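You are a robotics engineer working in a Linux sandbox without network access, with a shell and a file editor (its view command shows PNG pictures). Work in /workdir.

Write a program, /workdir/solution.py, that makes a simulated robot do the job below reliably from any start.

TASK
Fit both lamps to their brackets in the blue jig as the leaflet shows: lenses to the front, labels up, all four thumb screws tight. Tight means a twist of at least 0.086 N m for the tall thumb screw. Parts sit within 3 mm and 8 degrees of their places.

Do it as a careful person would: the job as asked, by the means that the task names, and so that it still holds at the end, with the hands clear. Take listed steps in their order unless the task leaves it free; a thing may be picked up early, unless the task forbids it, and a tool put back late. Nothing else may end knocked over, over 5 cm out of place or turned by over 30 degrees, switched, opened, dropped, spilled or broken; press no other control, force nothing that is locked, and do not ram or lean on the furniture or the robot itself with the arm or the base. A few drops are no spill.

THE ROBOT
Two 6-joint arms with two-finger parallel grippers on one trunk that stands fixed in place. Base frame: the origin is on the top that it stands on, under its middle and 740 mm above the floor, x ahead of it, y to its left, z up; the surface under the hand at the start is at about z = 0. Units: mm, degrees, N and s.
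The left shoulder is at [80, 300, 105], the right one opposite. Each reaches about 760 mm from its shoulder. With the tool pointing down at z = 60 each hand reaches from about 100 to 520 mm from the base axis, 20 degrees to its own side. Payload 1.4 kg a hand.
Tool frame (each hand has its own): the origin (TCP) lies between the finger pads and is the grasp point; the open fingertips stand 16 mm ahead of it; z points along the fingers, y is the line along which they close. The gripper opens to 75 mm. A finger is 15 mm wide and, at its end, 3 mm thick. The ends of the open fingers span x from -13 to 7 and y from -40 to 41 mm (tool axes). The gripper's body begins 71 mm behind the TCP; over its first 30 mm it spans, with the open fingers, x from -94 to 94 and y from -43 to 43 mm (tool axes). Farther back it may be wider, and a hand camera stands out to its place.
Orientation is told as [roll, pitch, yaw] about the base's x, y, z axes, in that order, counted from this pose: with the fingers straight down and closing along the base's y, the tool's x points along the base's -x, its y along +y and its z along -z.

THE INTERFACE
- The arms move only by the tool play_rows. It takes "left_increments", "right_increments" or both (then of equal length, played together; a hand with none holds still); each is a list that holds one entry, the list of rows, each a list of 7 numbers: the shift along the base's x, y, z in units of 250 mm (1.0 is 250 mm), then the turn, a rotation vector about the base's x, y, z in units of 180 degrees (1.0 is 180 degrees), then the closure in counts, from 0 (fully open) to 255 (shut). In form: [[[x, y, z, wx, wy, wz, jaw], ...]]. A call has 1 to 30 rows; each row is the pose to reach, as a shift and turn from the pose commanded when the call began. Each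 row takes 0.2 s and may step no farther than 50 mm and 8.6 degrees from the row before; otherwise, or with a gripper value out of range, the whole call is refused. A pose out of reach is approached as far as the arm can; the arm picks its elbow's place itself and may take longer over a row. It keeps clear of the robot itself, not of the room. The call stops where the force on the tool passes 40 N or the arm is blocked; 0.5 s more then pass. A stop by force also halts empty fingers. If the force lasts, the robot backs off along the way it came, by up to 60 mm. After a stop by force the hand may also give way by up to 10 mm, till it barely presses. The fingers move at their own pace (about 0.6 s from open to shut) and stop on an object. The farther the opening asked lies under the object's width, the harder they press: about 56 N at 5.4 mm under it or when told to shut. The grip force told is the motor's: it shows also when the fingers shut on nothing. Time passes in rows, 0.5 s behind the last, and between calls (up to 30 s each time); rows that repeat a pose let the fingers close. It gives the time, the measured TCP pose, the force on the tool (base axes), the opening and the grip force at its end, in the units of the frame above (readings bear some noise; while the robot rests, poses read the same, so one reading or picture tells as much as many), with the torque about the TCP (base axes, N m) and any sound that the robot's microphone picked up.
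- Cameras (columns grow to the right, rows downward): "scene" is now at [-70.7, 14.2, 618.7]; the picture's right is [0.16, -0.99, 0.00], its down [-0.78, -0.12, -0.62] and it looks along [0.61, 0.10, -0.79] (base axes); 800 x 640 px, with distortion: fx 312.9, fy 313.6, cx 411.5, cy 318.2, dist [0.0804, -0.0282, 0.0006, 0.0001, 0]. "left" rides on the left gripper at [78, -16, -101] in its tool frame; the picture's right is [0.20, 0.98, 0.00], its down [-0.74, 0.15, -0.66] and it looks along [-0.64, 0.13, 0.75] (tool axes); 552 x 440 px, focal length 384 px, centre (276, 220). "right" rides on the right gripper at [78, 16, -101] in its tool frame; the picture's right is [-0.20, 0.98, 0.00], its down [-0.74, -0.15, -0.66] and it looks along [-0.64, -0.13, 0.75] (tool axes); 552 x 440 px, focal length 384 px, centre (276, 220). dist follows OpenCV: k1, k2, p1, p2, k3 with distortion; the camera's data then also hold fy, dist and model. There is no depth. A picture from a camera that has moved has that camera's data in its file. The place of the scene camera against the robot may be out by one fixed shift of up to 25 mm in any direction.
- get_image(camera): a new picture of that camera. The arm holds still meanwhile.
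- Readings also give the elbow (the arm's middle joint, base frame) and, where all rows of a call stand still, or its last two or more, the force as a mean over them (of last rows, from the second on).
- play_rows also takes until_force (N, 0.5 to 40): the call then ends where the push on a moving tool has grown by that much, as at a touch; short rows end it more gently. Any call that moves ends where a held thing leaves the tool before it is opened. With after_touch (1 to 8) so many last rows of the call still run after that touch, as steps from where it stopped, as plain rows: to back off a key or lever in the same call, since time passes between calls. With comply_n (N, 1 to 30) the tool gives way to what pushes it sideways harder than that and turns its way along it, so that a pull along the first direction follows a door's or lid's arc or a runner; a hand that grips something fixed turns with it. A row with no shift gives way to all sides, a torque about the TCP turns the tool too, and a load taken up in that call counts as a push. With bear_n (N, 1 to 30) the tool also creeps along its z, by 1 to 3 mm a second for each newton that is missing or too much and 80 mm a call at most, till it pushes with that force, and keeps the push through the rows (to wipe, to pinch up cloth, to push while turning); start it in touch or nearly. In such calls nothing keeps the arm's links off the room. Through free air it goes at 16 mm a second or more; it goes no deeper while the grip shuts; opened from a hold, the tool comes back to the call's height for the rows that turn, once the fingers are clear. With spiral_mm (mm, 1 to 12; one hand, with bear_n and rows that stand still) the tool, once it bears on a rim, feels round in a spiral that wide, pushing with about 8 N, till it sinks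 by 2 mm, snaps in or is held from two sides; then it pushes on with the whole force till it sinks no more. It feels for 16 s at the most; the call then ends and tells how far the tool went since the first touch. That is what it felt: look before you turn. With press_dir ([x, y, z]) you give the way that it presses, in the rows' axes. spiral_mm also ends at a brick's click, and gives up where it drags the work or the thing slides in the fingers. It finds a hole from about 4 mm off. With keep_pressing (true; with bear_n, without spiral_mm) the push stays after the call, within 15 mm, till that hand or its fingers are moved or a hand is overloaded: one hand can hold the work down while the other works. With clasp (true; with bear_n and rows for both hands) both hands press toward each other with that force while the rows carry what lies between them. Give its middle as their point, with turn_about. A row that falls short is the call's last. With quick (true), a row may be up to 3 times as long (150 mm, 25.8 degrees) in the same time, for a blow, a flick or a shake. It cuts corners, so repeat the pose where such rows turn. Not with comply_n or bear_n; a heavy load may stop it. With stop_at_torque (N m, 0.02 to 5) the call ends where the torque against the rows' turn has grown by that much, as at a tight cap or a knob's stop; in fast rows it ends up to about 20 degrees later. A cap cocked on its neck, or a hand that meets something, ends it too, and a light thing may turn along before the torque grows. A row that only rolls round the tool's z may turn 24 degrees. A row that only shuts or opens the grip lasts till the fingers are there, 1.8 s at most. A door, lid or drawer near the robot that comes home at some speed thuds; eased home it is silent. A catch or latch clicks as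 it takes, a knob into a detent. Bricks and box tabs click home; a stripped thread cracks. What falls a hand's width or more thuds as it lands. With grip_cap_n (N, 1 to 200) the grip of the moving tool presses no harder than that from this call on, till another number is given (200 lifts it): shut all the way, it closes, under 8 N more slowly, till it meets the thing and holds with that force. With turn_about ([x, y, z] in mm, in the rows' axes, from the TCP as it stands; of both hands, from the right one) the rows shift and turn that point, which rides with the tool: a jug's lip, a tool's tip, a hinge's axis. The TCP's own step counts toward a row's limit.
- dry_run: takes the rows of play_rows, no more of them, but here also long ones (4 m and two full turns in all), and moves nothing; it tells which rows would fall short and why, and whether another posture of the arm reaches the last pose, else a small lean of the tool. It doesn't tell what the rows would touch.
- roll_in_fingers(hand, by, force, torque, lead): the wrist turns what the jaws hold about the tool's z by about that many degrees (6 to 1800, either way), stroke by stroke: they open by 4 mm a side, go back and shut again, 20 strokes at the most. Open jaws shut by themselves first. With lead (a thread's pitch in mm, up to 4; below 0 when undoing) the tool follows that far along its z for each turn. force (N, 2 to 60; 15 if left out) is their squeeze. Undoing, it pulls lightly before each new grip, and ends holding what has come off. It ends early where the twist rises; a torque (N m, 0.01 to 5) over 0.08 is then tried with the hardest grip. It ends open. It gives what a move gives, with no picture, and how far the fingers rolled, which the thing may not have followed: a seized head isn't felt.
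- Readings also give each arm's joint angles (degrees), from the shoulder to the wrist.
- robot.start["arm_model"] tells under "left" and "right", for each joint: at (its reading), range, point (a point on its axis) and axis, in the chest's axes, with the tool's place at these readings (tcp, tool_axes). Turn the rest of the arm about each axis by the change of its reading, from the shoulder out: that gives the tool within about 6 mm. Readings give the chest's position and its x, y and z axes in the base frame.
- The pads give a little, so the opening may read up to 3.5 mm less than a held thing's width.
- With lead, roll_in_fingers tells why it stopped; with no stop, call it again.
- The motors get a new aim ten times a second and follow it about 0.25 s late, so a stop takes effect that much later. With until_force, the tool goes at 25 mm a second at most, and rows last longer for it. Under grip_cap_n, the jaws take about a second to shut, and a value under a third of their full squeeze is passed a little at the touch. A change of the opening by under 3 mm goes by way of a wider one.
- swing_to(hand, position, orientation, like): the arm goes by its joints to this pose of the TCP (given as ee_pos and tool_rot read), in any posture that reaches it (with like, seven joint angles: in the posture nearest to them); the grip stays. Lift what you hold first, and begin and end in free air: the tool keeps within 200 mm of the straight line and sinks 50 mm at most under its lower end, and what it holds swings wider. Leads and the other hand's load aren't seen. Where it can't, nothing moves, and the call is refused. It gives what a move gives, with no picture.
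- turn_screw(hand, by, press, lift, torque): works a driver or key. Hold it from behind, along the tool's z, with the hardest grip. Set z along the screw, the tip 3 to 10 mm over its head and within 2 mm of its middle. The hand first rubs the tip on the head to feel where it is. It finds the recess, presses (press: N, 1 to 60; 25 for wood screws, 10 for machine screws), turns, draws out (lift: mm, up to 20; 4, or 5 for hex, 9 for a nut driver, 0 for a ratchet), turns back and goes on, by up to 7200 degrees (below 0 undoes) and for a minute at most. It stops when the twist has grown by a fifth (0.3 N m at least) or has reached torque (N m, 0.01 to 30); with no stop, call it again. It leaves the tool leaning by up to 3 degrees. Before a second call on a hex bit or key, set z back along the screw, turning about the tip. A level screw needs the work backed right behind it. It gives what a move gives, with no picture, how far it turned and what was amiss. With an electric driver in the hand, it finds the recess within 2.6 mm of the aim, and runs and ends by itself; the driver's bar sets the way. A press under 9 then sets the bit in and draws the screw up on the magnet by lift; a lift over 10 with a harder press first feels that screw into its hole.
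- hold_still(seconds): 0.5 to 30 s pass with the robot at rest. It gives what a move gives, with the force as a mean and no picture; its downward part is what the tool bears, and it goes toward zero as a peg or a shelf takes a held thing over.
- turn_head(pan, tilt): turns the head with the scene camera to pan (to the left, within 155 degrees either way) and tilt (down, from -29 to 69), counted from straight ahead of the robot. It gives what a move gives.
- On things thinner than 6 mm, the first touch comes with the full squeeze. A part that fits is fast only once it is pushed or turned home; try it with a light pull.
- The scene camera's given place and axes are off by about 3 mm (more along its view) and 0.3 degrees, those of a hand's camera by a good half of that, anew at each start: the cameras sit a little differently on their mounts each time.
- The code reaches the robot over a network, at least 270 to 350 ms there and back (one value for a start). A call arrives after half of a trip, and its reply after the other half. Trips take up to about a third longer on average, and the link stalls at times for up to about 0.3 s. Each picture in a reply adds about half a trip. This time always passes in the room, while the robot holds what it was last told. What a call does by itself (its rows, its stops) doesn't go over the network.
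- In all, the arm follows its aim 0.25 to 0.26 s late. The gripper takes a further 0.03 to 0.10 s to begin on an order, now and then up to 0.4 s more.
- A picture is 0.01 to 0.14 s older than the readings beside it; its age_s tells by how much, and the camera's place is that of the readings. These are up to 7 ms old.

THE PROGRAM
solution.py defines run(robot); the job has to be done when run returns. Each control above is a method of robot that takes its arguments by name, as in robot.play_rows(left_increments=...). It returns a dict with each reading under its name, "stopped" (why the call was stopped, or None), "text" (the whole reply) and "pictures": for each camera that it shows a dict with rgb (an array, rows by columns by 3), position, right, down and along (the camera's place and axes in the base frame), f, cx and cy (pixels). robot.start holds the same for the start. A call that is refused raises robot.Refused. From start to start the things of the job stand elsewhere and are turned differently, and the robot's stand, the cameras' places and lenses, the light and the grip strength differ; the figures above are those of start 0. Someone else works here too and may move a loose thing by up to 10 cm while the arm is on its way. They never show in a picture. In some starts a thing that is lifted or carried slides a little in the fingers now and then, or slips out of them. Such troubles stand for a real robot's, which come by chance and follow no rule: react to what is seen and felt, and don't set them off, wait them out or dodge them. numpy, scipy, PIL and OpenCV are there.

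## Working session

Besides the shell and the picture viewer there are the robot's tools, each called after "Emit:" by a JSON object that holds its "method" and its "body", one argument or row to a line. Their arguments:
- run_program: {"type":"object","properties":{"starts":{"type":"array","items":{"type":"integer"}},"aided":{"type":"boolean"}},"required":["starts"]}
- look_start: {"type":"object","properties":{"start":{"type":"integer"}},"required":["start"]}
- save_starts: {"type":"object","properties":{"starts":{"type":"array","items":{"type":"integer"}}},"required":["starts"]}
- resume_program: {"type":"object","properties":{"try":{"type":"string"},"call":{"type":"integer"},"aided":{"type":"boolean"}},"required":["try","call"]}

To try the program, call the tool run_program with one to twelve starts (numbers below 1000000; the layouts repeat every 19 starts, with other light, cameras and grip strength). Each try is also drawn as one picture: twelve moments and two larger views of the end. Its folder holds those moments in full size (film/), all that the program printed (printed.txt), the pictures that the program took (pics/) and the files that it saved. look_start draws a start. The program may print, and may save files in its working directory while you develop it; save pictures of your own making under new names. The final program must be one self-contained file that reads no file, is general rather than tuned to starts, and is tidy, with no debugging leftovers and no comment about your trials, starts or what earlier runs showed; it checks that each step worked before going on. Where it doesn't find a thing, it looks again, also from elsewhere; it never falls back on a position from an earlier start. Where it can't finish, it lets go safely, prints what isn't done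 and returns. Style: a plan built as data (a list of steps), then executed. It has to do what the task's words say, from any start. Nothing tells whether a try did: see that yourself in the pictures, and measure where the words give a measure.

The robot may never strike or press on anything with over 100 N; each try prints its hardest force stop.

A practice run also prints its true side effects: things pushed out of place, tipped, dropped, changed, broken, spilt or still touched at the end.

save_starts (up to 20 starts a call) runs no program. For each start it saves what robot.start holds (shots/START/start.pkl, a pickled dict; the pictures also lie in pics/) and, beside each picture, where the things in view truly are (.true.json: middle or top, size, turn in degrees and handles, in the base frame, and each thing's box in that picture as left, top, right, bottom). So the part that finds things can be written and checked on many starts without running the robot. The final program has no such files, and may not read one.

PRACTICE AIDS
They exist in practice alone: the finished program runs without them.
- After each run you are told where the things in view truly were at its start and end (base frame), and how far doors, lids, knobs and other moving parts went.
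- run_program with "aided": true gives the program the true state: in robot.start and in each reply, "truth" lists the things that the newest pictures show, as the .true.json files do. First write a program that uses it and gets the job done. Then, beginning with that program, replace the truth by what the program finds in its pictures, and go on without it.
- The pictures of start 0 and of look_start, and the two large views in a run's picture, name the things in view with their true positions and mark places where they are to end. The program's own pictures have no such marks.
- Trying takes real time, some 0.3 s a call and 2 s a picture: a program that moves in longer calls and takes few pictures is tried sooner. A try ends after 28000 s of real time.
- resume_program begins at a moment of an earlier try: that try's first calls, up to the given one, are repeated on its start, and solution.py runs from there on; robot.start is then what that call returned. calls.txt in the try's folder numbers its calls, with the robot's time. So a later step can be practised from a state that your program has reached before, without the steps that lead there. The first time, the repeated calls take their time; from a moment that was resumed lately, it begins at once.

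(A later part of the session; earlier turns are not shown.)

```bash
cd /workdir; cat src/e_*.py src/f_*.py
```

```text
# ---------------------------------------------------------------- finding things that stand on the table

def darkness(view):
    """From 0 to 1, how much each pixel looks like a black part rather than the mat or the jig."""
    red, green, blue = np.moveaxis(view.smooth, 2, 0)
    level = view.smooth.mean(2)
    mat = (green > 1.08 * red) & (green > 1.03 * blue) & ~view.blocked
    ground = np.percentile(level[mat] if mat.sum() > 3000 else level[~view.blocked], 65)
    return np.clip((0.6 - level / ground) / 0.22, 0, 1) * (view.blueness < 0.12)


def blueness(view):
    return np.clip((view.blueness - 0.11) / 0.1, 0, 1)


def paleness(view):
    """1 where a pixel looks like paper, the wall or the screws' holder rather than the mat."""
    red, green, _ = np.moveaxis(view.smooth, 2, 0)
    mat = (green > 1.15 * red) & ~view.blocked
    ground = np.median(red[mat]) if mat.any() else 60.0
    return ((red > 1.35 * ground) & (red > 0.88 * green)).astype(np.float32)


def on_level(view, pixels, height):
    """Where the rays through pixels meet a level plane."""
    rays, eye = view.rays(pixels) @ view.pose[:3, :3].T, view.pose[:3, 3]
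    return eye + rays * (height - eye[2]) / np.minimum(rays[..., 2:], -1e-3)


def search(view, shape, likeness, stances, where):
    """Poses at which the shape's outline matches the picture, as (score, pose), the best first.

    stances are the poses to try, less their place on the table; where tells which places may be tried.
    """
    size, middle = norm(np.ptp(shape.corners, axis=0)), shape.middle
    height, to_camera = apply(stances[0], middle)[2], inv(view.pose)
    seeds = on_level(view, np.argwhere((likeness > 0.5) & ~view.blocked)[:, ::-1], height)
    seeds = seeds[where(seeds) & (norm(seeds - view.pose[:3, 3], axis=1) < 1100)]
    cells, which = np.unique((seeds[:, :2] // (size / 3)), axis=0, return_inverse=True)
    found = []
    for members in (seeds[which.ravel() == k] for k in range(len(cells))):
        seed = members.mean(0)
        centre = apply(to_camera, seed)
        scale = view.focal[0] / centre[2]
        if len(members) < 0.004 * (size * scale) ** 2:
            continue
        zoom = 40 / (size * scale)
        corner = view.pixels(centre) - 40 / zoom
        warp = np.column_stack([np.eye(2), -corner]) * zoom
        patch, known = (cv2.warpAffine(cv2.blur(image.astype(np.float32), (int(1 / zoom) | 1,) * 2), warp, (80, 80))
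                        for image in (likeness * ~view.blocked, ~view.blocked))
        patch += 0.4 * (1 - known)
        for stance in stances:
            pose = shift(seed - apply(stance, middle)) @ stance
            stencil = outline_stencil(view, shape, to_camera @ pose, corner + 12 / zoom, zoom)
            scores = cv2.matchTemplate(patch, stencil, cv2.TM_CCORR)
            move = np.array(np.unravel_index(scores.argmax(), scores.shape))[::-1] - 12
            pose = shift(on_level(view, view.pixels(centre) + move / zoom, height) - seed) @ pose
            found.append((float(scores.max()), pose))
    return sorted((entry for entry in found if where(entry[1][None, :3, 3])[0]), key=lambda entry: -entry[0])


def outline_stencil(view, shape, pose, corner, zoom):
    """Weights that add up to 1 inside the shape's outline and to -1 in a band around it."""
    def drawn(solids):
        mask = np.zeros((112, 112), np.uint8)
        for solid in solids:
            points = np.clip((view.pixels(apply(pose, solid)) - corner) * zoom * 2 + 0.5, -999, 999)
            cv2.fillConvexPoly(mask, cv2.convexHull((points * 8).astype(np.int32)), 1, shift=3)
        return cv2.resize(mask.astype(np.float32), (56, 56), interpolation=cv2.INTER_AREA)

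    eye = inv(pose)[:3, 3]
    whole = drawn(shape.solids)
    marks = drawn([outline for outline, normal in shape.marks if (eye - outline[0]) @ normal > 0])
    band = cv2.dilate(whole, cv2.getStructuringElement(cv2.MORPH_ELLIPSE, (9, 9))) - whole + 0.3 * marks
    inside = whole - marks
    return inside / max(inside.sum(), 1) - band / max(band.sum(), 1)


def apart(found, distance, least):
    """The best of the poses that lie near one another."""
    kept = []
    for score, pose in found:
        if score >= least and all(norm(pose[:2, 3] - other[:2, 3]) > distance for _, other in kept):
            kept.append((score, pose))
    return kept


def headed(pose, headings):
    return [turn_in_place(pose, Z, angle) for angle in headings]


# ---------------------------------------------------------------- what stands where, and getting about

LANES = np.arange(-600.0, 601.0, 40.0)  # strips of the table, by their y
GAZE = unit(np.array([0, -0.2, 1]))  # the way from a hand's camera to what shows just over the fingertips


class Thing:
    """A part. Its pose is in the base frame, or in the tool's frame while it is held."""

    def __init__(self, shape, pose, fitted=False):
        self.shape, self.pose, self.fitted = shape, pose, fitted
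        self.in_holder = False
        self.doubtful = False  # it may rest in another way than its pose tells
        self.examined = False  # its pose comes from a close look

    @property
    def middle(self):
        return apply(self.pose, self.shape.middle)


class Cell:
    """The robot and what it knows of its surroundings."""

    def __init__(self, robot):
        self.robot = robot
        self.arms = {}
        self.arms.update({hand: Arm(robot, hand, self.arms) for hand in SIDE})
        self.left, self.right = self.arms["left"], self.arms["right"]
        self.jig, self.things, self.sockets, self.screwings, self.head_shift = None, [], [], {}, np.zeros(3)
        self.backdrop = np.full(len(LANES), 1000.0)

    def other(self, arm):
        return self.right if arm is self.left else self.left

    def loose(self, shape):
        return [thing for thing in self.things if thing.shape is shape and not thing.fitted]

    def nest(self, number, arm=None):
        """Where a nest is; given an arm, as that arm last saw it."""
        return arm.nests[number] if arm and number in arm.nests else self.jig @ shift(number * NEST_PITCH * X)

    def before_backdrop(self, points):
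        return np.interp(points[:, 1], LANES, self.backdrop) - points[:, 0]

    def scenery(self, view, but=None):
        """The shapes that may hide another, posed in the camera's frame."""
        items = [(JIG, self.jig)] if but not in (JIG, NEST) else []
        items += [(thing.shape, thing.pose) for thing in self.things if thing is not but]
        items += [(arm.load.shape, arm.pose @ arm.load.pose) for arm in self.arms.values() if arm.load not in (None, but)]
        items = [(shape, inv(view.pose) @ pose) for shape, pose in items]
        return [(shape, pose) for shape, pose in items if pose[2, 3] > 20 and norm(pose[:3, 3]) < 500]

    def obstacles(self, but=None):
        """Boxes around everything on the table."""
        boxes = [(self.jig, box(-50, 187, -55, 55, -NEST_TOP, 8 - NEST_TOP))]
        boxes += [(self.nest(k), solid) for k in (0, 1)
                  for solid in (box(-28, 34, -45, 45, -10, 9), box(-28, 34, -24, 24, -NEST_TOP, 29))]
        boxes += [(thing.pose, thing.shape.corners) for thing in self.things if thing is not but]
        boxes += [(shift(*socket, 0), box(-45, 45, -45, 45, 0, HOLDER_TOP)) for socket in self.sockets]
        return [(inv(pose), corners.min(0), corners.max(0)) for pose, corners in boxes]

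    def rooms(self, arm, joints, boxes, whole=True):
        """The arm's distances from the surroundings and from the robot; whole takes in the fingers and their load."""
        tool, pivots, _ = arm.chain.unfold(joints)
        spine = np.vstack([pivots[2:5], apply(tool, [-44, 0, -170]), apply(tool, [-44, 0, -120])])
        links = np.vstack([np.linspace(a, b, 5) for a, b in zip(spine, spine[1:])])
        points = [arm.hull]
        if whole:
            points.append(finger_points(arm.opening))
            if arm.load:
                points.append(apply(arm.load.pose, dotted(arm.load.shape.corners, 25)))
        points = np.vstack([links, apply(tool, np.vstack(points))])
        off_backdrop = 0.89 * self.before_backdrop(points) + 0.45 * points[:, 2]
        distance = np.min([points[:, 2], off_backdrop, clearance(points, boxes)], axis=0)
        distance[:len(links)] -= 38
        return np.array([distance.min(), arm.elbow_room(joints) - 6])

    def room(self, arm, joints, boxes, whole=True):
        return self.rooms(arm, joints, boxes, whole).min()

    def travel(self, arm, goal):
        """Take an arm to these joint angles, over whatever lies between."""
        def raised(joints, height):
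            pose = arm.chain.pose(joints)
            if pose[2, 3] >= height:
                return joints
            return arm.chain.solve(shift((height - pose[2, 3]) * Z) @ pose, joints, 4, LEANING)[0]

        def between(a, b):
            step = gap(arm.chain.pose(b), arm.chain.pose(a))
            count = int(max(norm(step[:3]) / 30, norm(step[3:]) / 7, np.abs(b - a).max() / 7)) + 1
            return np.linspace(a, b, count + 1)[1:] if np.abs(b - a).max() > 0.01 else np.empty((0, 6))

        def routes():
            for height in (0, 110, 150, 190, 230, 270):
                yield [start, raised(start, height), raised(goal, height), goal]
            for change, height in zip(np.random.default_rng(0).normal(0, 16, (36, 6)), (0, 110, 170) * 12):
                a, b = raised(start, height), raised(goal, height)
                yield [start, a, np.clip((a + b) / 2 + change, arm.chain.low + 4, arm.chain.high - 4), b, goal]

        def spare(joints):
            """The room beyond what is wanted, which is less near an end that has little."""
            place = arm.chain.pose(joints)[:3, 3]
            wanted = np.min([[30, 12]] + [rooms + 0.15 * norm(place - end) for end, rooms in ends], axis=0)
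            return (self.rooms(arm, joints, boxes) - wanted).min()

        boxes, start, options = self.obstacles(), arm.joints, []
        ends = [(arm.chain.pose(q)[:3, 3], self.rooms(arm, q, boxes)) for q in (start, goal)]
        for stops in routes():
            path = np.vstack([between(a, b) for a, b in zip(stops, stops[1:])] + [goal])
            options.append((min(spare(joints) for joints in path), path))
            if options[-1][0] > -2 - 0.1 * len(options):
                break
        path = max(options, key=lambda option: option[0])[1]
        arm.play(arm.led(np.vstack([path, goal, goal])))

    def strain(self, arm, poses, boxes):
        """How awkward some poses are for an arm: 0 with ample room and easy joints, infinite out of reach."""
        postures = []
        for pose in poses:
            postures.append(arm.posture(pose))
            if postures[-1] is None:
                return np.inf
        room = min(self.room(arm, joints, boxes, whole=False) for joints in postures)
        stretch = max(40 - min(joints[2] for joints in postures), 0)
        return max(20 - room, 0) + 3 * max(6 - room, 0) + 0.04 * abs(postures[0][5]) + 0.4 * stretch

    def choose(self, arm, options):
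        """Of (cost, poses) options, the last pose of the one that suits the arm best."""
        boxes = self.obstacles()
        costs = [cost + self.strain(arm, poses, boxes) for cost, poses in options]
        if min(costs) == np.inf:
            raise OutOfReach(f"the {arm.hand} hand cannot reach there")
        return options[np.argmin(costs)][1][-1]

    def look_at(self, arm, target, attitude, distance):
        """A hand's picture with the target just over the fingertips, from as near to this attitude as there is room."""
        boxes, options = self.obstacles(), []
        changes = sorted(product((0, 30, -30, 60, -60), (0, 15, -15, 30), (0, 30, 60, 90)),
                         key=lambda change: np.abs(change) @ [0.8, 1.2, 0.4])
        for yaw, pitch, rise in changes:
            pose = turn(Z, yaw) @ attitude @ turn(Y, pitch)
            pose[:3, 3] = target - pose[:3, :3] @ apply(arm.mount, (distance + rise) * GAZE)
            joints = arm.posture(pose, exact=False)
            camera = arm.chain.pose(joints) @ arm.mount
            way = unit(target - camera[:3, 3])
            good_view = way @ camera[:3, :3] @ GAZE > 0.95 and way[2] < -0.42
            options.append((min(self.room(arm, joints, boxes), 22) - 50 * (not good_view), joints))
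            if options[-1][0] >= 22:
                break
        self.travel(arm, max(options, key=lambda option: option[0])[1])
        return arm.look()

    def park(self, arm):
        goal = np.array([55 * arm.side * arm.chain.axes[0, 2], 5, 85, 65, 90, 0])
        if np.abs(goal - arm.joints).max() > 8:
            self.travel(arm, goal)

    # -------- seeing

    def head_view(self, pan=5.0):
        self.robot.turn_head(pan=pan, tilt=58.0)
        view = View(self.robot.get_image(camera="scene")["pictures"]["scene"])
        view.pose = shift(self.head_shift) @ view.pose
        for arm in self.arms.values():
            tool, pivots, _ = arm.chain.unfold(arm.joints)
            spine = np.vstack([pivots[0] * [1, 1, 0], pivots[1:5], apply(tool, [-40, 0, -80]), tool[:3, 3]])
            ball = prism(circle(48, 8), 2, -40, 40)
            solids = [np.vstack([a + ball, b + ball]) for a, b in zip(spine, spine[1:])]
            view.blocked |= view.cover(solids + [spine[0] + box(-45, 50, -110, 110, 0, 10)], inv(view.pose))
        return view

    def sight(self, view, shape, pose, mm, degrees, but=None, axes=np.eye(4)):
        """Fit a shape near a pose in the base frame, which may be off by mm and degrees along the given axes."""
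        to_camera = inv(view.pose)
        guess = to_camera @ pose
        reach = np.clip(1.5 * np.max(mm) * view.focal[0] / max(guess[2, 3], 80), 5, 18)
        fit = Fit(view, shape, guess, spread(mm, degrees, to_camera @ axes), reach, self.scenery(view, but or shape))
        fit.place = view.pose @ fit.pose
        return fit
```

```bash
cd /workdir; cat src/g_*.py src/h_*.py
```

```text
# ---------------------------------------------------------------- surveying the table and calibrating the arms

def on_table(points):
    return (points[:, 0] > 70) & (points[:, 0] < 640) & (np.abs(points[:, 1]) < 580)


def find_jig(cell, view):
    found = search(view, JIG, blueness(view), headed(stance(NEST_TOP), range(-30, 31, 6)), on_table)
    if not found or found[0][0] < 0.6:
        raise Trouble("the jig is not in sight")
    cell.jig = found[0][1]


def find_backdrop(cell, view):
    """For each strip of the table, the x at which the leaflet or the wall begins."""
    xs = np.arange(cell.jig[0, 3] + 190, 800, 3.0)
    grid = np.stack(np.meshgrid(xs, LANES, [0.0]), -1)[:, :, 0]
    pale = sample(paleness(view), view.pixels(apply(inv(view.pose), grid))) > 0.5
    edge = np.where(pale.any(1), xs[pale.argmax(1)], xs[-1])
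    cell.backdrop = np.minimum(np.minimum(np.r_[edge[1:], edge[-1]], np.r_[edge[0], edge[:-1]]), edge)


def put_on_its_level(view, screw):
    """Raise a screw onto the white holder if that shows around its head."""
    head = on_level(view, view.pixels(apply(inv(view.pose), screw.pose[:3, 3])), HOLDER_TOP + HEAD_LENGTH / 2)
    ring = view.pixels(apply(inv(view.pose), flat(circle(15) + head[:2], 2, HOLDER_TOP)))
    screw.in_holder = lean(screw.pose) < 10 and sample(paleness(view), ring[None]).mean() > 0.25
    if screw.in_holder:
        screw.pose = shift(head)


def candidates(cell, view, shape, poses, where):
    """Where a loose part may be in a picture, turned as in one of the poses: (score, pose), the best first."""
    def free(points):
        return on_table(points) & (cell.before_backdrop(points) > -25) & where(points)

    likeness, blocked = darkness(view), view.blocked
    for thing in cell.things:
        if thing.fitted:
            view.blocked = view.blocked | view.cover(thing.shape.solids, inv(view.pose) @ thing.pose, 2)
    found = search(view, shape, likeness, poses, free)
    view.blocked = blocked
    return found


def spot_things(cell, view):
    """The loose parts that a picture shows and that are not known yet."""
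    found = []
    for shape, stances in STANCES.items():
        for k, resting in enumerate(stances[:1] if shape is SCREW else stances):
            poses = headed(resting, {SCREW: [0], BRACKET: range(0, 360 if k else 180, 15), LAMP: range(0, 360, 20)}[shape])
            found += [(score - 0.15 * (shape is SCREW) - 0.07 * (k > 0), shape, pose)
                      for score, pose in apart(candidates(cell, view, shape, poses, on_table), 25, 0.5)]
    things, taken = [], np.zeros_like(view.blocked)
    for thing in cell.things:
        taken |= view.cover(thing.shape.solids, inv(view.pose) @ thing.pose, 3)
    for _, shape, pose in sorted(found, key=lambda entry: -entry[0]):
        mask = view.cover(shape.solids, inv(view.pose) @ pose)
        if (mask & taken).sum() < 0.3 * mask.sum():
            thing = Thing(shape, pose)
            if shape is SCREW:
                put_on_its_level(view, thing)
            thing.doubtful = not thing.in_holder if shape is SCREW else lean(pose) > 5
            things.append(thing)
            taken |= mask
    return things


def survey(cell):
    """Look over the table with the head and list the loose parts anew."""
    for arm in cell.arms.values():
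        cell.park(arm)
    view = cell.head_view()
    find_backdrop(cell, view)
    cell.things = [thing for thing in cell.things if thing.fitted]
    cell.things += spot_things(cell, view)
    cell.sockets += [screw.pose[:2, 3] for screw in cell.loose(SCREW) if screw.in_holder
                     and all(norm(screw.pose[:2, 3] - socket) > 10 for socket in cell.sockets)]


def around(cell, thing, radius):
    """A test for the places near a thing that are not those of another one."""
    place, others = thing.middle[:2], [other.middle[:2] for other in cell.things if other is not thing and not other.fitted]

    def where(points):
        distance = norm(points[:, :2] - place, axis=1)
        return np.all([distance < radius] + [norm(points[:, :2] - other, axis=1) > np.minimum(distance, 25)
                                             for other in others], axis=0)
    return where


def fit_resting(cell, view, thing, shape, pose, mm):
    """Fit a part that rests on the table, near a pose."""
    tilt = 1.2 * mm if shape is LAMP and lean(pose) > 4 else 0.3 if shape is SCREW else 0.5
    height = 1.3 * mm if shape is SCREW else 1.5
    return cell.sight(view, shape, pose, [mm, mm, height], [tilt, tilt, 1.5 * mm], but=thing)


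def see_resting(cell, view, thing, mm):
    """Refine the pose of a thing that rests on the table; tells whether it is there."""
    fit = fit_resting(cell, view, thing, thing.shape, thing.pose, mm)
    there = fit.share > (0.6 if thing.examined else 0.7) and fit.support > (14 if thing.shape is SCREW else 40)
    if there:
        thing.pose = fit.place
    return there


def seek(cell, view, thing):
    """Find a thing in a hand's picture, although it may have been moved; tells whether it rests as expected."""
    expected = thing.pose
    poses = headed(expected, [0] if thing.examined or thing.shape is SCREW else range(-45, 46, 15))
    found = apart(candidates(cell, view, thing.shape, poses, around(cell, thing, 40 if thing.examined else 150)), 25, 0.3)
    for _, thing.pose in sorted(found, key=lambda entry: norm((entry[1] - expected)[:2, 3])):
        if see_resting(cell, view, thing, 5):
            return True
    thing.pose = expected
    return False


def shank_merit(view, pose):
    """What speaks for or against a screw's pose in which its bright shank would show against the head."""
    if unit(view.pose[:3, 3] - pose[:3, 3]) @ pose[:3, 2] > -0.4:
        return 0.0
    shank = view.pixels(apply(inv(view.pose) @ pose, np.outer([-7, -8, -9, -10], Z)))
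    return 12 * (0.65 - sample(darkness(view), shank[None]).mean())


def recognise(cell, views, thing):
    """The shape and the pose that best explain two pictures of a thing's place; None if nothing is there."""
    where, seen = around(cell, thing, 110), []
    for (shape, stances), (number, view) in product(STANCES.items(), enumerate(views)):
        for resting in stances:
            upright_screw = shape is SCREW and abs(resting[2, 2]) > 0.99
            poses = headed(resting, [0] if upright_screw else range(0, 360, 20))
            seen += [(score, number, Thing(shape, pose)) for score, pose in candidates(cell, view, shape, poses, where)]
    if not seen:
        return None
    place = max(seen, key=lambda entry: entry[0] - 0.002 * norm(entry[2].middle - thing.middle))[2].middle
    guesses = {}
    for score, number, guess in sorted(seen, key=lambda entry: entry[0]):
        if norm((guess.middle - place)[:2]) < (20 if guess.shape is SCREW else 45):
            guesses.setdefault((guess.shape, guess.pose[:3, :3].round(3).tobytes()), {})[number] = score, guess
    ranked = sorted(guesses.values(), key=lambda pair: -sum(score for score, _ in pair.values()))
    best = 5.0, None
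    for shape in STANCES:
        for pair in [pair for pair in ranked if max(pair.values(), key=lambda entry: entry[0])[1].shape is shape][:12]:
            pose, merit = pair[min(pair)][1].pose, 0.0
            for view in views:
                fit = fit_resting(cell, view, thing, shape, pose, 6)
                pose, merit = fit.place, merit + fit.merit + (shank_merit(view, fit.place) if shape is SCREW else 0)
            best = max(best, (merit, (shape, pose)), key=lambda entry: entry[0])
    return best[1]


def examine(cell, thing):
    """Look at a thing closely from two sides, to learn what it is and how it rests; forget it if it is not there."""
    arm = min(cell.arms.values(), key=lambda arm: abs(norm(thing.middle[:2] - arm.base) - 300))
    cell.park(cell.other(arm))
    arm.open_to(75)
    toward = np.degrees(np.arctan2(*(thing.middle[:2] - arm.base)[::-1]))
    views = [cell.look_at(arm, thing.middle, tool_pose(0 * X, (0, -10, toward + yaw)), 205) for yaw in (-40, 40)]
    found = recognise(cell, views, thing)
    if found is None:
        cell.things.remove(thing)
        return
    (thing.shape, thing.pose), thing.in_holder, thing.doubtful, thing.examined = found, False, False, True
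    if thing.shape is SCREW:
        put_on_its_level(views[-1], thing)


def get_ready(cell):
    """Find the jig, clear the head's view and find how the hand cameras sit."""
    find_jig(cell, cell.head_view())
    for arm in cell.arms.values():
        arm.sync()
        arm.move(shift(-70, 0, 90) @ turn_in_place(arm.pose, Y, -15), pace=25)
        cell.park(arm)
        if arm.find_mount() < 0.6:
            raise Trouble(f"the {arm.hand} camera does not show its fingers well")
    survey(cell)


def from_side(arm, roll, dip):
    """The tool's attitude for work on a screw of its own side: dipped below its axis and rolled about it."""
    toward = -arm.side * Y
    return frame(np.zeros(3), -Z, np.cross(toward, -Z), toward) @ turn(Z, arm.side * roll) @ turn(Y, dip)


def calibrate(cell):
    """Look at the jig from several postures, and find from that each joint's offset and the jig's true place."""
    rough, sightings = cell.jig, []

    def unpack(values):
        return {"left": values[:6], "right": values[6:12]}, nudged(rough, np.r_[values[12:15], 0, 0, values[15]])

    def errors(values):
        offsets, jig = unpack(values)
        terms = [values / np.r_[[1.3] * 12, 20, 20, 1, 5]]
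        for arm, joints, seen, weights in sightings:
            terms.append(weights @ gap(seen, inv(arm.told.pose(joints + offsets[arm.hand]) @ arm.mount) @ jig))
        return np.concatenate(terms)

    values = np.zeros(16)
    for arm in cell.arms.values():
        stands = [(0, tool_pose(0 * X, (0, -20, -35 * arm.side)), 250), (1, tool_pose(0 * X, (0, -25, 0)), 215),
                  (1, from_side(arm, 40, 55), 215), (0, from_side(arm, -10, 52), 215),
                  (0, tool_pose(0 * X, (0, -5, 10 * arm.side)), 195)]
        for number, attitude, distance in stands:
            view = cell.look_at(arm, cell.nest(number)[:3, 3] + 8 * Z, attitude, distance)
            guess = slide(view, JIG, inv(view.pose) @ cell.jig, blueness(view) - 0.4, 100)
            guesses = [shift(guess[:3, 3] * scale) @ guess for scale in (0, 0.05, -0.05)]
            fit = max((Fit(view, JIG, guess, spread(10, 3), 16) for guess in guesses), key=lambda f: f.support)
            if fit.share > 0.7:
                doubt = inv(fit.information + inv(spread(10, 3))) + spread(1.0, 0.25)
                sightings.append((arm, arm.joints, fit.pose, np.linalg.cholesky(inv(doubt)).T))
                values = least_squares(errors, values, loss="soft_l1", f_scale=2.0).x
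                offsets, cell.jig = unpack(values)
                for each in cell.arms.values():
                    each.correct(offsets[each.hand])
        cell.park(arm)
        if sum(sighting[0] is arm for sighting in sightings) < 3:
            raise Trouble(f"the {arm.hand} camera did not find the jig")
    view = cell.head_view()
    guess = slide(view, JIG, inv(view.pose) @ cell.jig, blueness(view) - 0.4, 24)
    guess = shift(guess[:3, 3]) @ shift(-(inv(view.pose) @ cell.jig)[:3, 3]) @ inv(view.pose) @ cell.jig
    cell.head_shift += cell.jig[:3, 3] - (view.pose @ Fit(view, JIG, guess, spread(12, 0.3), 4).pose)[:3, 3]
    survey(cell)


# ---------------------------------------------------------------- picking parts up and seating them

def pitched(tip, degrees):
    """A tool pose with the fingertips at a point, closing along y, and the hand leaning toward -x."""
    return shift(tip) @ turn(Y, -degrees) @ DOWN @ shift(-16 * Z)


def backed(pose, distance):
    return pose @ shift(-distance * Z)


def seat_of(shape, nest):
    return nest @ shift((AXIS_HEIGHT if shape is LAMP else 0) * Z)


def see_standing(cell, view, thing, mm):
    """Refine the pose of a thing that stands on the table; tells whether it is there."""
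    doubts = ([mm, mm, 1.3 * mm], 0.3) if thing.shape is SCREW else ([mm, mm, 1.5], [0.5, 0.5, 1.5 * mm])
    fit = cell.sight(view, thing.shape, thing.pose, *doubts, but=thing)
    if fit.share > 0.7 and fit.support > (14 if thing.shape is SCREW else 40):
        thing.pose = fit.place
        return True
    return False


def seek(cell, view, thing):
    """Find a thing in a hand's picture, although it may have been moved; tells whether it is there."""
    expected = thing.pose
    others = [other for other in cell.things if other is not thing and other.shape is thing.shape]
    found = spot_things(cell, view, lambda points: norm(points[:, :2] - expected[:2, 3], axis=1) < 150,
                        [thing.shape], 0.3)
    found = [seen for seen in found if all(norm(seen.pose[:2, 3] - other.pose[:2, 3]) > 25 for other in others)]
    for seen in sorted(found, key=lambda seen: norm(seen.pose[:2, 3] - expected[:2, 3])):
        thing.pose = seen.pose
        if see_standing(cell, view, thing, 5):
            return True
    thing.pose = expected
    return False


def grasp_options(thing, seat):
    """Ways to hold a bracket or a lamp with which it can be both picked up and seated."""
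    turns_and_sides = product((0, 180), (1, -1)) if thing.shape is BRACKET else [(0, 0)]
    for (flip, side), pitch in product(turns_and_sides, range(-15, 50, 5)):
        if thing.shape is BRACKET:
            grasp = pitched((0, side * (EAR_FACE - EAR_THICKNESS / 2), AXIS_HEIGHT - 13), pitch)
        else:
            grasp = pitched((0, 0, 13 + 5.5 * np.sin(np.radians(pitch))), pitch)
        at_table, at_seat = thing.pose @ turn(Z, flip) @ grasp, seat @ grasp
        yield -0.2 * abs(pitch - 15), [at_table, backed(at_table, 32), at_seat, shift(36 * Z) @ at_seat], (flip, grasp)


def holds(arm, shape):
    return abs(arm.opening - WIDTHS[shape]) < (4 if shape is not BRACKET else 2.5)


def close_on(cell, arm, thing, in_hand):
    """Shut the fingers on a thing, which then is the arm's load."""
    arm.open_to(0)
    if not holds(arm, thing.shape):
        raise Trouble("the fingers did not close on the part")
    cell.things.remove(thing)
    arm.load, thing.pose, thing.in_holder = thing, in_hand, False


def take(cell, arm, thing, grasp):
    """From a little way back, grasp a bracket or a lamp and lift it."""
    if thing.shape is BRACKET:
        arm.open_to(24)
    aside = 0.4 * arm.side
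    for allowed in (1.8, 1.8, 1.8, 2.2, 2.6, 3.0):
        goal = thing.pose @ grasp @ shift(aside * Y)
        arm.settle(backed(goal, 24), tolerance=1.0, tries=2)
        arm.ease(shift(-Z) @ goal, pace=4)
        if arm.pose[2, 3] - goal[2, 3] < allowed:
            break
        # A finger has landed on the part, and the hand has rolled away from it.
        aside -= 1.1 * np.sign(turn_of(inv(goal) @ arm.pose)[0])
        arm.ease(backed(thing.pose @ grasp, 32), pace=6)
        if not see_standing(cell, arm.look(), thing, 4):
            raise Trouble("the part is not where it was seen")
    else:
        raise Trouble("the fingers do not get around the part")
    slip = (inv(arm.pose) @ thing.pose - inv(grasp))[:3, 3] * [1, 0, 1]
    close_on(cell, arm, thing, shift(slip) @ inv(grasp))
    arm.move(shift(45 * Z) @ arm.pose, pace=10)
    see_held(cell, arm, arm.look(), fresh=True)


def pick_up(cell, arm, thing, seat):
    """Find a bracket or a lamp on the table from close by, and take it."""
    middle = thing.shape.corners.mean(0)
    for _ in range(4):
        flip, grasp = cell.choose(arm, grasp_options(thing, seat), but=thing)
        thing.pose = before = thing.pose @ turn(Z, flip)
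        if not seek(cell, cell.look_at(arm, apply(thing.pose, middle), thing.pose @ grasp, 215), thing):
            raise Trouble("the part is not where it was seen")
        if thing.shape is BRACKET and thing.pose[:3, 0] @ before[:3, 0] < 0:
            thing.pose = thing.pose @ turn(Z, 180)
        if norm(gap(thing.pose, before) * [1, 1, 1, 1, 1, 2]) > 40:
            continue
        cell.travel(arm, arm.posture(backed(thing.pose @ grasp, 32), exact=False))
        arm.settle(backed(thing.pose @ grasp, 32), tolerance=2.5, tries=2)
        if see_standing(cell, arm.look(), thing, 3):
            return take(cell, arm, thing, grasp)
    raise Trouble("the part does not stay in one place")


def see_held(cell, arm, view, fresh=False):
    """Refine the pose of a bracket or a lamp in the fingers, where it may have slid or swung."""
    load, tool = arm.load, arm.pose
    mm, degrees = ([3, 2, 3], [4, 4.5, 2.5]) if fresh else ([1.5, 0.15, 1.5], [0.3, 2.2, 0.3])

    def fit_from(slid, swung):
        guess = tool @ shift(slid * Z) @ shift(10 * Z) @ turn(Y, swung) @ shift(-10 * Z) @ load.pose
        return cell.sight(view, load.shape, guess, mm, degrees, but=load, axes=tool)

    fit = fit_from(0, 0)
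    if fit.share < 0.78:
        fits = [fit_from(slid, swung) for slid, swung in product((0, 4, 9), (0, 7, -7)) if slid or swung]
        fit = max([fit] + fits, key=lambda each: each.share + 0.07 * (each is fit))
    if fit.share < 0.55 or not holds(arm, load.shape):
        raise Trouble("the part is no longer in the fingers as it was")
    load.pose = inv(tool) @ fit.place


def see_nest(cell, arm, view, number):
    """Where a nest is as this arm reckons its own place, by the picture if that shows enough of it."""
    fit = cell.sight(view, NEST, cell.nest(number), 2.5, 0.6)
    if fit.share > 0.7 and fit.support > 60:
        arm.nests[number] = fit.place
    return cell.nest(number, arm)


def lower_into(cell, arm, number, x):
    """Set the load down in a nest, coming from x and along its rear wall; tells whether it went all the way in."""
    load = arm.load
    high, low, to_wall = (54, 40, 0.5) if load.shape is LAMP else (40, 22, 2.5)

    def tool_for(x, z):
        return seat_of(load.shape, cell.nest(number, arm)) @ shift(x, 0, z) @ inv(load.pose)

    cell.travel(arm, arm.posture(tool_for(x, high), exact=False))
    see_held(cell, arm, arm.look())
    arm.settle(tool_for(x, low), tolerance=1.5, tries=2)
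    view = arm.look()
    see_held(cell, arm, view)
    see_nest(cell, arm, view, number)
    arm.settle(tool_for(x, low - 4), tolerance=1.0)
    arm.ease(tool_for(x, 10), tool_for(to_wall, 6), tool_for(0.5, -1.5), pace=2.5, push=-4 * Z)
    miss = gap(arm.pose @ load.pose, tool_for(0, 0) @ load.pose)
    if miss[2] < 2.2 and norm(miss[:2]) < 4:
        arm.play(arm.shaken(arm.joints))
        return True
    arm.ease(tool_for(x, low), pace=4)
    return False


def seat_part(cell, shape, number):
    """Put a bracket into a nest, or a lamp into the bracket there."""
    arm = cell.left
    if not arm.load:
        if not cell.loose(shape):
            raise Trouble("no such part is in sight")
        thing = max(cell.loose(shape), key=lambda thing: min(norm(thing.pose[:2, 3] - arm.chain.points[0, :2]), 230)
                    - 0.1 * norm(thing.pose[:2, 3] - cell.jig[:2, 3]))
        pick_up(cell, arm, thing, seat_of(shape, cell.nest(number, arm)))
    for x in (0, -1.5, 1.5):
        thing, grasp = arm.load, inv(arm.load.pose)
        if not lower_into(cell, arm, number, x):
            continue
        arm.open_to(75 if shape is LAMP else 16)
        arm.load, thing.pose = None, seat_of(shape, cell.nest(number, arm))
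        cell.things.append(thing)
        arm.ease(backed(arm.pose, 20), pace=5)
        arm.move(backed(arm.pose, 20))
        arm.open_to(75)
        view = cell.look_at(arm, apply(cell.nest(number), 25 * Z), arm.pose, 205)
        seat = seat_of(shape, see_nest(cell, arm, view, number))
        fit = cell.sight(view, shape, seat, 1.5, 2, but=thing)
        miss = gap(fit.place, seat)
        if fit.share < 0.55:
            raise Trouble("the part does not show in its nest")
        if norm(miss[:3]) < 4.5 and norm(miss[3:]) < 8:
            thing.pose, thing.fitted = seat, True
            return
        thing.pose = fit.place
        take(cell, arm, thing, grasp)
    raise Trouble("the part does not go into its nest")
```

```bash
cd /workdir; cat src/i_*.py src/j_*.py
```

```text
# ---------------------------------------------------------------- handling the thumb screws

DIP = 30.0  # by how much the fingers lean against a screw's axis
LOWER_TIP = np.array([-5.1, 0, 16])  # the corner of the fingertips that lies deepest along a screw
PITCH = 0.7
TIGHT = 0.086  # N m
FEELERS = [(0.5, 0), (1.7, 0), (-0.9, 0), (0.5, 1.4), (0.5, -1.4), (2.4, 1.2), (2.4, -1.2)]  # aims around a hole


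def screw_grasp(spin, short=1.0):
    """The tool's pose in a screw's frame, with the fingertips ending short of the head's underside."""
    return turn(Z, spin) @ DOWN @ shift(1.6, 0, HEAD_LENGTH / 2 - short) @ turn(Y, DIP) @ shift(-LOWER_TIP)


def screw_seat(arm, nest):
    """The pose of a screw of this arm's side when it is home, with its x up."""
    out = arm.side * Y
    return nest @ frame(out * (EAR_FACE + HEAD_LENGTH / 2) + AXIS_HEIGHT * Z, Z, np.cross(out, Z), out)


def choose_screw_grasp(cell, arm, screw):
    """The best way for an arm to hold a screw that stands upright."""
    grasps = [screw_grasp(spin) for spin in range(0, 360, 15)]
    options = [(0, [shift(rise * Z) @ screw.pose @ grasp for rise in (-10, 55)], grasp) for grasp in grasps]
    return cell.choose(arm, options, but=screw)


def can_take(cell, arm, screw):
    try:
        tool = screw.pose @ choose_screw_grasp(cell, arm, screw)
    except OutOfReach:
        return False
    return cell.room(arm, arm.posture(tool, exact=False), cell.obstacles(screw), whole=False) > 8


def see_screw_held(cell, arm):
    """Refine where the head lies between the fingers; the camera looks along the screw."""
    screw, tool = arm.load, arm.pose
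    fit = cell.sight(arm.look(), SCREW, tool @ screw.pose, [3, 0.5, 2.5], 0.1, but=screw, axes=tool @ screw.pose)
    if not holds(arm, SCREW) or fit.share < 0.6:
        raise Trouble("the screw is no longer in the fingers as it was")
    slid = (inv(tool @ screw.pose) @ fit.place)[:3, 3]
    screw.pose = screw.pose @ shift(slid - np.clip(slid[2], -1.5, 1.5) * Z)


def pick_screw(cell, arm, screw):
    """Take a screw that stands in the holder or on the table."""
    for _ in range(4):
        before, grasp = screw.pose, choose_screw_grasp(cell, arm, screw)
        cell.travel(arm, arm.posture(shift(55 * Z) @ screw.pose @ grasp))
        if not seek(cell, arm.look(), screw):
            raise Trouble("the screw is not where it was seen")
        screw.pose = shift(screw.pose[:3, 3])
        if norm((screw.pose - before)[:2, 3]) > 20:
            continue
        arm.open_to(38)
        arm.settle(shift(16 * Z) @ screw.pose @ grasp, tolerance=2, tries=2)
        if see_standing(cell, arm.look(), screw, 2):
            break
    else:
        raise Trouble("the screw does not stay in one place")
    arm.settle(shift(screw.pose[:3, 3] + 0.4 * Z) @ grasp, tolerance=1.0, pace=4)
    close_on(cell, arm, screw, inv(screw_grasp(0)))
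    arm.ease(shift(12 * Z) @ arm.pose, pace=3)
    arm.move(shift(25 * Z) @ arm.pose)
    see_screw_held(cell, arm)


def meeting_place(cell):
    """A screw, stood where the table is clear and both arms can hold it."""
    boxes, places = cell.obstacles(), []
    for x, y in product(range(155, 245, 15), range(-120, 121, 20)):
        beyond = [np.abs(apply(to_box, [x, y, 5]) - (low + high) / 2) - (high - low) / 2 for to_box, low, high in boxes]
        free = min(norm(np.maximum(each, 0)) for each in beyond)
        places.append((min(free, 70) - 0.1 * abs(y) - 0.1 * abs(x - 190), x, y))
    for _, x, y in sorted(places, reverse=True):
        screw = Thing(SCREW, shift(x, y, SHANK_LENGTH + HEAD_LENGTH / 2))
        if all(can_take(cell, arm, screw) for arm in cell.arms.values()):
            return screw
    raise OutOfReach("there is no place that both hands reach")


def stand_screw(cell, arm):
    """Stand the held screw on its shank for the other hand."""
    screw, place = arm.load, meeting_place(cell)
    tool = place.pose @ choose_screw_grasp(cell, arm, place)
    cell.travel(arm, arm.posture(shift(55 * Z) @ tool))
    arm.settle(shift(8 * Z) @ tool, tolerance=2, tries=2)
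    tool = arm.feel_down(tool, apply(screw.pose, -place.pose[2, 3] * Z))
    arm.ease(shift(0.5 * Z) @ tool)
    stood = shift(*(arm.pose @ screw.pose)[:2, 3], place.pose[2, 3])
    arm.open_to(38)
    arm.load, screw.pose = None, stood
    cell.things.append(screw)
    arm.move(shift(20 * Z) @ arm.pose, shift(55 * Z) @ arm.pose, pace=7)


def fetch_screw(cell, arm):
    """Get a screw into this hand, by way of the other one if none is in its reach."""
    other = cell.other(arm)
    screws = sorted(cell.loose(SCREW), key=lambda screw: (screw.in_holder, -screw.pose[1, 3]))
    screw = other.load or next((screw for screw in screws if can_take(cell, arm, screw)), None)
    if screw is None:
        screw = next((screw for screw in screws if can_take(cell, other, screw)), None)
        if screw is None:
            raise Trouble("no screw is in sight and in reach")
        cell.park(arm)
        pick_screw(cell, other, screw)
    if other.load:
        stand_screw(cell, other)
    cell.park(other)
    pick_screw(cell, arm, screw)


def press_lamp(cell, arm, number):
    """Press a lamp down into its nest with the shut fingers."""
    top = apply(cell.nest(number, arm), [-6, 6 * arm.side, AXIS_HEIGHT + LAMP_HALF_HEIGHT])
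    options = []
    for roll, dip in product(range(-40, 50, 10), (32, 40, 48)):
        tool = shift(top) @ from_side(arm, roll, dip) @ shift(-5, 0, -16)
        options.append((-0.1 * abs(roll) - 0.2 * abs(dip - 44), [shift(-8 * Z) @ tool, shift(35 * Z) @ tool], tool))
    tool = cell.choose(arm, options)
    arm.open_to(0)
    cell.travel(arm, arm.posture(shift(35 * Z) @ tool))
    arm.settle(shift(7 * Z) @ tool, tolerance=2, tries=2)
    arm.ease(shift(-3 * Z) @ tool, pace=2, push=-12 * Z)
    if norm((arm.pose - tool)[:3, 3] * [0.5, 0.5, 1]) > 7:
        raise Trouble(f"the {arm.hand} hand does not rest on the lamp")


def grip_lamp(cell, arm, number):
    """Hold a lamp by its front and back and press it down, so that it cannot turn along with its screw."""
    tip = cell.nest(number, arm) @ shift(2.7, 7 * arm.side, AXIS_HEIGHT + 10)
    tools = [(dip, tip @ from_side(arm, 0, dip) @ shift(-16 * Z)) for dip in range(28, 54, 4)]
    tool = cell.choose(arm, [(-0.2 * abs(dip - 42), [tool, backed(tool, 45)], tool) for dip, tool in tools])
    arm.open_to(75)
    cell.travel(arm, arm.posture(backed(tool, 45)))
    arm.settle(backed(tool, 45), tolerance=3, tries=2)
    arm.settle(tool, tolerance=1.2, tries=2)
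    arm.open_to(0)
    if abs(arm.opening - LAMP_DEPTH) > 7:
        raise Trouble(f"the {arm.hand} hand did not close on the lamp")
    arm.play(arm.shaken(arm.joints, push=-7 * Z))


class Screwing:
    """One hand's work on one screw. Its place is told by how far out from home it is, and by the hand's spin."""

    def __init__(self, cell, arm, number):
        self.cell, self.arm, self.number = cell, arm, number
        self.seat, self.in_hand = screw_seat(arm, cell.nest(number, arm)), inv(screw_grasp(0))
        self.spins = self.free_spins()
        self.middle, self.sweep = np.median(self.spins), self.spins[0] - self.spins[-1]
        self.screw, self.turned, self.twists, self.free_twist = None, 0.0, [], 0.0

    def tool(self, spin, out, aside=(0, 0)):
        return self.seat @ shift(*aside, out) @ turn(Z, spin) @ inv(self.in_hand)

    def place(self):
        """Where the hand has the head, in the seat's frame."""
        return (inv(self.seat) @ self.arm.pose @ self.in_hand)[:3, 3]

    def out(self):
        """How far from home the head should be by now."""
        return max(2.5 - PITCH * self.turned / 360, 0.1)

    def free_spins(self):
        """The longest stroke that the arm can make about the screw, in the sense that tightens it."""
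        boxes, runs, last = self.cell.obstacles(), [], None
        for spin in np.arange(75, -76, -7.5):
            postures = [self.arm.posture(self.tool(spin, out)) for out in (0, 12)]
            if any(q is None for q in postures) or self.cell.room(self.arm, postures[0], boxes, whole=False) < 8:
                last = None
                continue
            if last is None or np.abs(postures[0] - last).max() > 20:
                runs.append([])
            runs[-1].append(spin)
            last = postures[0]
        spins = max(runs, key=len, default=[])
        if len(spins) < 5:
            raise OutOfReach(f"the {self.arm.hand} hand has no room to turn the screw")
        return sorted(sorted(spins, key=abs)[:12], reverse=True)

    def approach(self):
        arm = self.arm
        self.in_hand = arm.load.pose if arm.load else inv(screw_grasp(0))
        self.cell.travel(arm, arm.posture(self.tool(self.middle, 45), exact=False))

    def take_aim(self):
        """Come close and see where the nest is from there."""
        arm = self.arm
        arm.settle(self.tool(self.middle, 16), tolerance=2, tries=2)
        self.seat = screw_seat(arm, see_nest(self.cell, arm, arm.look(), self.number))

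    def try_thread(self, aside):
        """Push the screw through the ear and begin to turn it; tells whether it then withstands a light pull."""
        arm, end = self.arm, max(self.middle - 30, self.spins[-1])
        self.take_aim()
        arm.settle(self.tool(self.middle, 12, aside), tolerance=0.7)
        self.screw, self.turned, self.twists, arm.load = Thing(SCREW, self.seat, fitted=True), 0.0, [], None
        self.cell.things.append(self.screw)
        arm.ease(self.tool(self.middle, -1.5, aside), pace=1.0)
        arm.ease(self.tool(end, -1.5, aside), pace=25)
        pulled = self.place()[2] + 11
        arm.ease(self.tool(end, pulled, aside), pace=3)
        if self.place()[2] > pulled - 2.5:
            self.cell.things.remove(self.screw)
            self.screw, arm.load = None, Thing(SCREW, self.in_hand)
            return False
        arm.ease(self.tool(end, pulled - 11, aside), pace=6)
        return True

    def start_thread(self):
        if not any(self.try_thread(aside) for aside in FEELERS):
            raise Trouble("the screw does not take in its thread")
        self.in_hand = inv(screw_grasp(0))
        for _ in range(3):
            self.stroke()

    def regain_head(self):
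        """Bring the open fingers back around the head, and forget the screw if it has fallen out."""
        arm = self.arm
        arm.play([arm.braced(arm.joints)] * 2, [arm.width, 40])
        self.take_aim()
        arm.settle(self.tool(self.middle, self.out()), tolerance=1.5, pace=4)
        arm.open_to(0)
        if not holds(arm, SCREW):
            self.cell.things.remove(self.screw)
            self.screw = None
            raise Trouble("the screw is no longer in the lamp")

    def twist(self):
        """The twist that the hand puts on the screw, with the joints' friction in it."""
        arm = self.arm
        force, torque = (np.array(arm.reply[f"{arm.hand}_{name}"]) for name in ("wrist_force", "ft_torque"))
        return (torque + np.cross((arm.pose - arm.pose @ self.in_hand)[:3, 3] / 1000, force)) @ self.seat[:3, 2]

    def turn_once(self):
        """Take a fresh grip on the head and turn it on."""
        arm, joints, path = self.arm, self.arm.joints, []
        for spin in self.spins[::-1]:
            joints = arm.chain.solve(self.tool(spin, self.out()), joints, 3, LEANING)[0]
            path.append(joints)
        here = heading(inv(self.seat) @ arm.pose @ self.in_hand)
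        back = arm.led([q for q, spin in zip(path, self.spins[::-1]) if spin > here] or path[-1:])
        commands = [arm.braced(arm.joints)] * 2 + back[:-1] + [arm.braced(path[-1])] + arm.shaken(path[-1])[2:]
        arm.play(commands, [arm.width] + [36] * (len(commands) - 1))
        if norm((arm.pose - arm.chain.pose(path[-1]))[:3, 3]) > 2.5:
            arm.settle(arm.chain.pose(path[-1]), tolerance=2.5, tries=2)
        arm.play([arm.command] + arm.led(path[-2::-1], path[-1]), [0] * len(path))
        if not holds(arm, SCREW):
            raise Trouble("the fingers lost the screw's head")
        self.turned += self.spins[0] - heading(inv(self.seat) @ arm.pose @ self.in_hand)
        self.twists.append(self.twist())

    def stroke(self):
        for _ in range(3):
            with suppress(Trouble):
                return self.turn_once()
            self.regain_head()
        raise Trouble("the fingers keep losing the screw's head")

    def tighten(self):
        """Turn on till the whole thread is in and the twist stays well above that of the free-running screw."""
        while self.turned < 1200:
            self.stroke()
            self.free_twist = np.median(self.twists[3:] or self.twists)
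        while self.turned < 2000 or np.median(self.twists[-5:]) < self.free_twist + 1.75 * TIGHT:
            if self.turned > 3400:
                raise Trouble("the screw does not get tight")
            self.stroke()


def back_off(arm):
    """Draw the hand back along its fingers, which first let go of whatever is not their load."""
    if arm.load is None and 5 < arm.opening < 60:
        arm.play([arm.braced(arm.joints)] * 2)
        arm.open_to(arm.opening + 20)
    arm.ease(backed(arm.pose, 16), pace=4)
    arm.move(backed(arm.pose, 30))


def fit_screw(cell, hand, number):
    """Put a screw through an ear into the lamp and tighten it, while the other hand holds the lamp."""
    arm = cell.arms[hand]
    helper = cell.other(arm)
    work = cell.screwings[hand, number] = cell.screwings.get((hand, number)) or Screwing(cell, arm, number)
    if not (arm.load or work.screw):
        fetch_screw(cell, arm)
    work.approach()
    if work.screw:
        grip_lamp(cell, helper, number)
        work.regain_head()
    else:
        press_lamp(cell, helper, number)
        work.start_thread()
        back_off(helper)
        grip_lamp(cell, helper, number)
    work.tighten()
    for each in (arm, helper):
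        back_off(each)
        each.open_to(75)


# ---------------------------------------------------------------- the plan

FRONT, REAR = 0, 1
ATTEMPTS = 5


def clear_hands(cell):
    for arm in cell.arms.values():
        cell.park(arm)


PLAN = [
    ("find the jig", get_ready, ()),
    ("calibrate the arms on the jig", calibrate, ()),
    ("put a bracket into the rear nest", seat_part, (BRACKET, REAR)),
    ("put a bracket into the front nest", seat_part, (BRACKET, FRONT)),
    ("put a lamp into the rear bracket", seat_part, (LAMP, REAR)),
    ("put a lamp into the front bracket", seat_part, (LAMP, FRONT)),
    ("fit and tighten the rear lamp's left screw", fit_screw, ("left", REAR)),
    ("fit and tighten the front lamp's left screw", fit_screw, ("left", FRONT)),
    ("fit and tighten the rear lamp's right screw", fit_screw, ("right", REAR)),
    ("fit and tighten the front lamp's right screw", fit_screw, ("right", FRONT)),
    ("take the hands away", clear_hands, ()),
]


def regroup(cell):
    """After a mishap, draw the hands back and look over the table anew."""
    for arm in cell.arms.values():
        if arm.load and not holds(arm, arm.load.shape):
            arm.load = None
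        if arm.pose[2, 3] < 160:
            with suppress(Trouble):
                back_off(arm)
        if not arm.load:
            arm.open_to(75)
    if cell.jig is not None:
        survey(cell)


def carry_out(cell, title, step, arguments):
    """Attempt one step of the plan until it works; tells whether it did."""
    for attempt in range(ATTEMPTS):
        try:
            if attempt:
                regroup(cell)
            step(cell, *arguments)
            return True
        except (Trouble, cell.robot.Refused) as trouble:
            print(f"Could not {title}: {trouble}.")
    return False


def run(robot):
    cell = Cell(robot)
    for number, entry in enumerate(PLAN):
        if not carry_out(cell, *entry):
            print("Not done: " + "; ".join(title for title, _, _ in PLAN[number:]) + ".")
            return
    print("Both lamps are fitted and all four screws are tight.")
```

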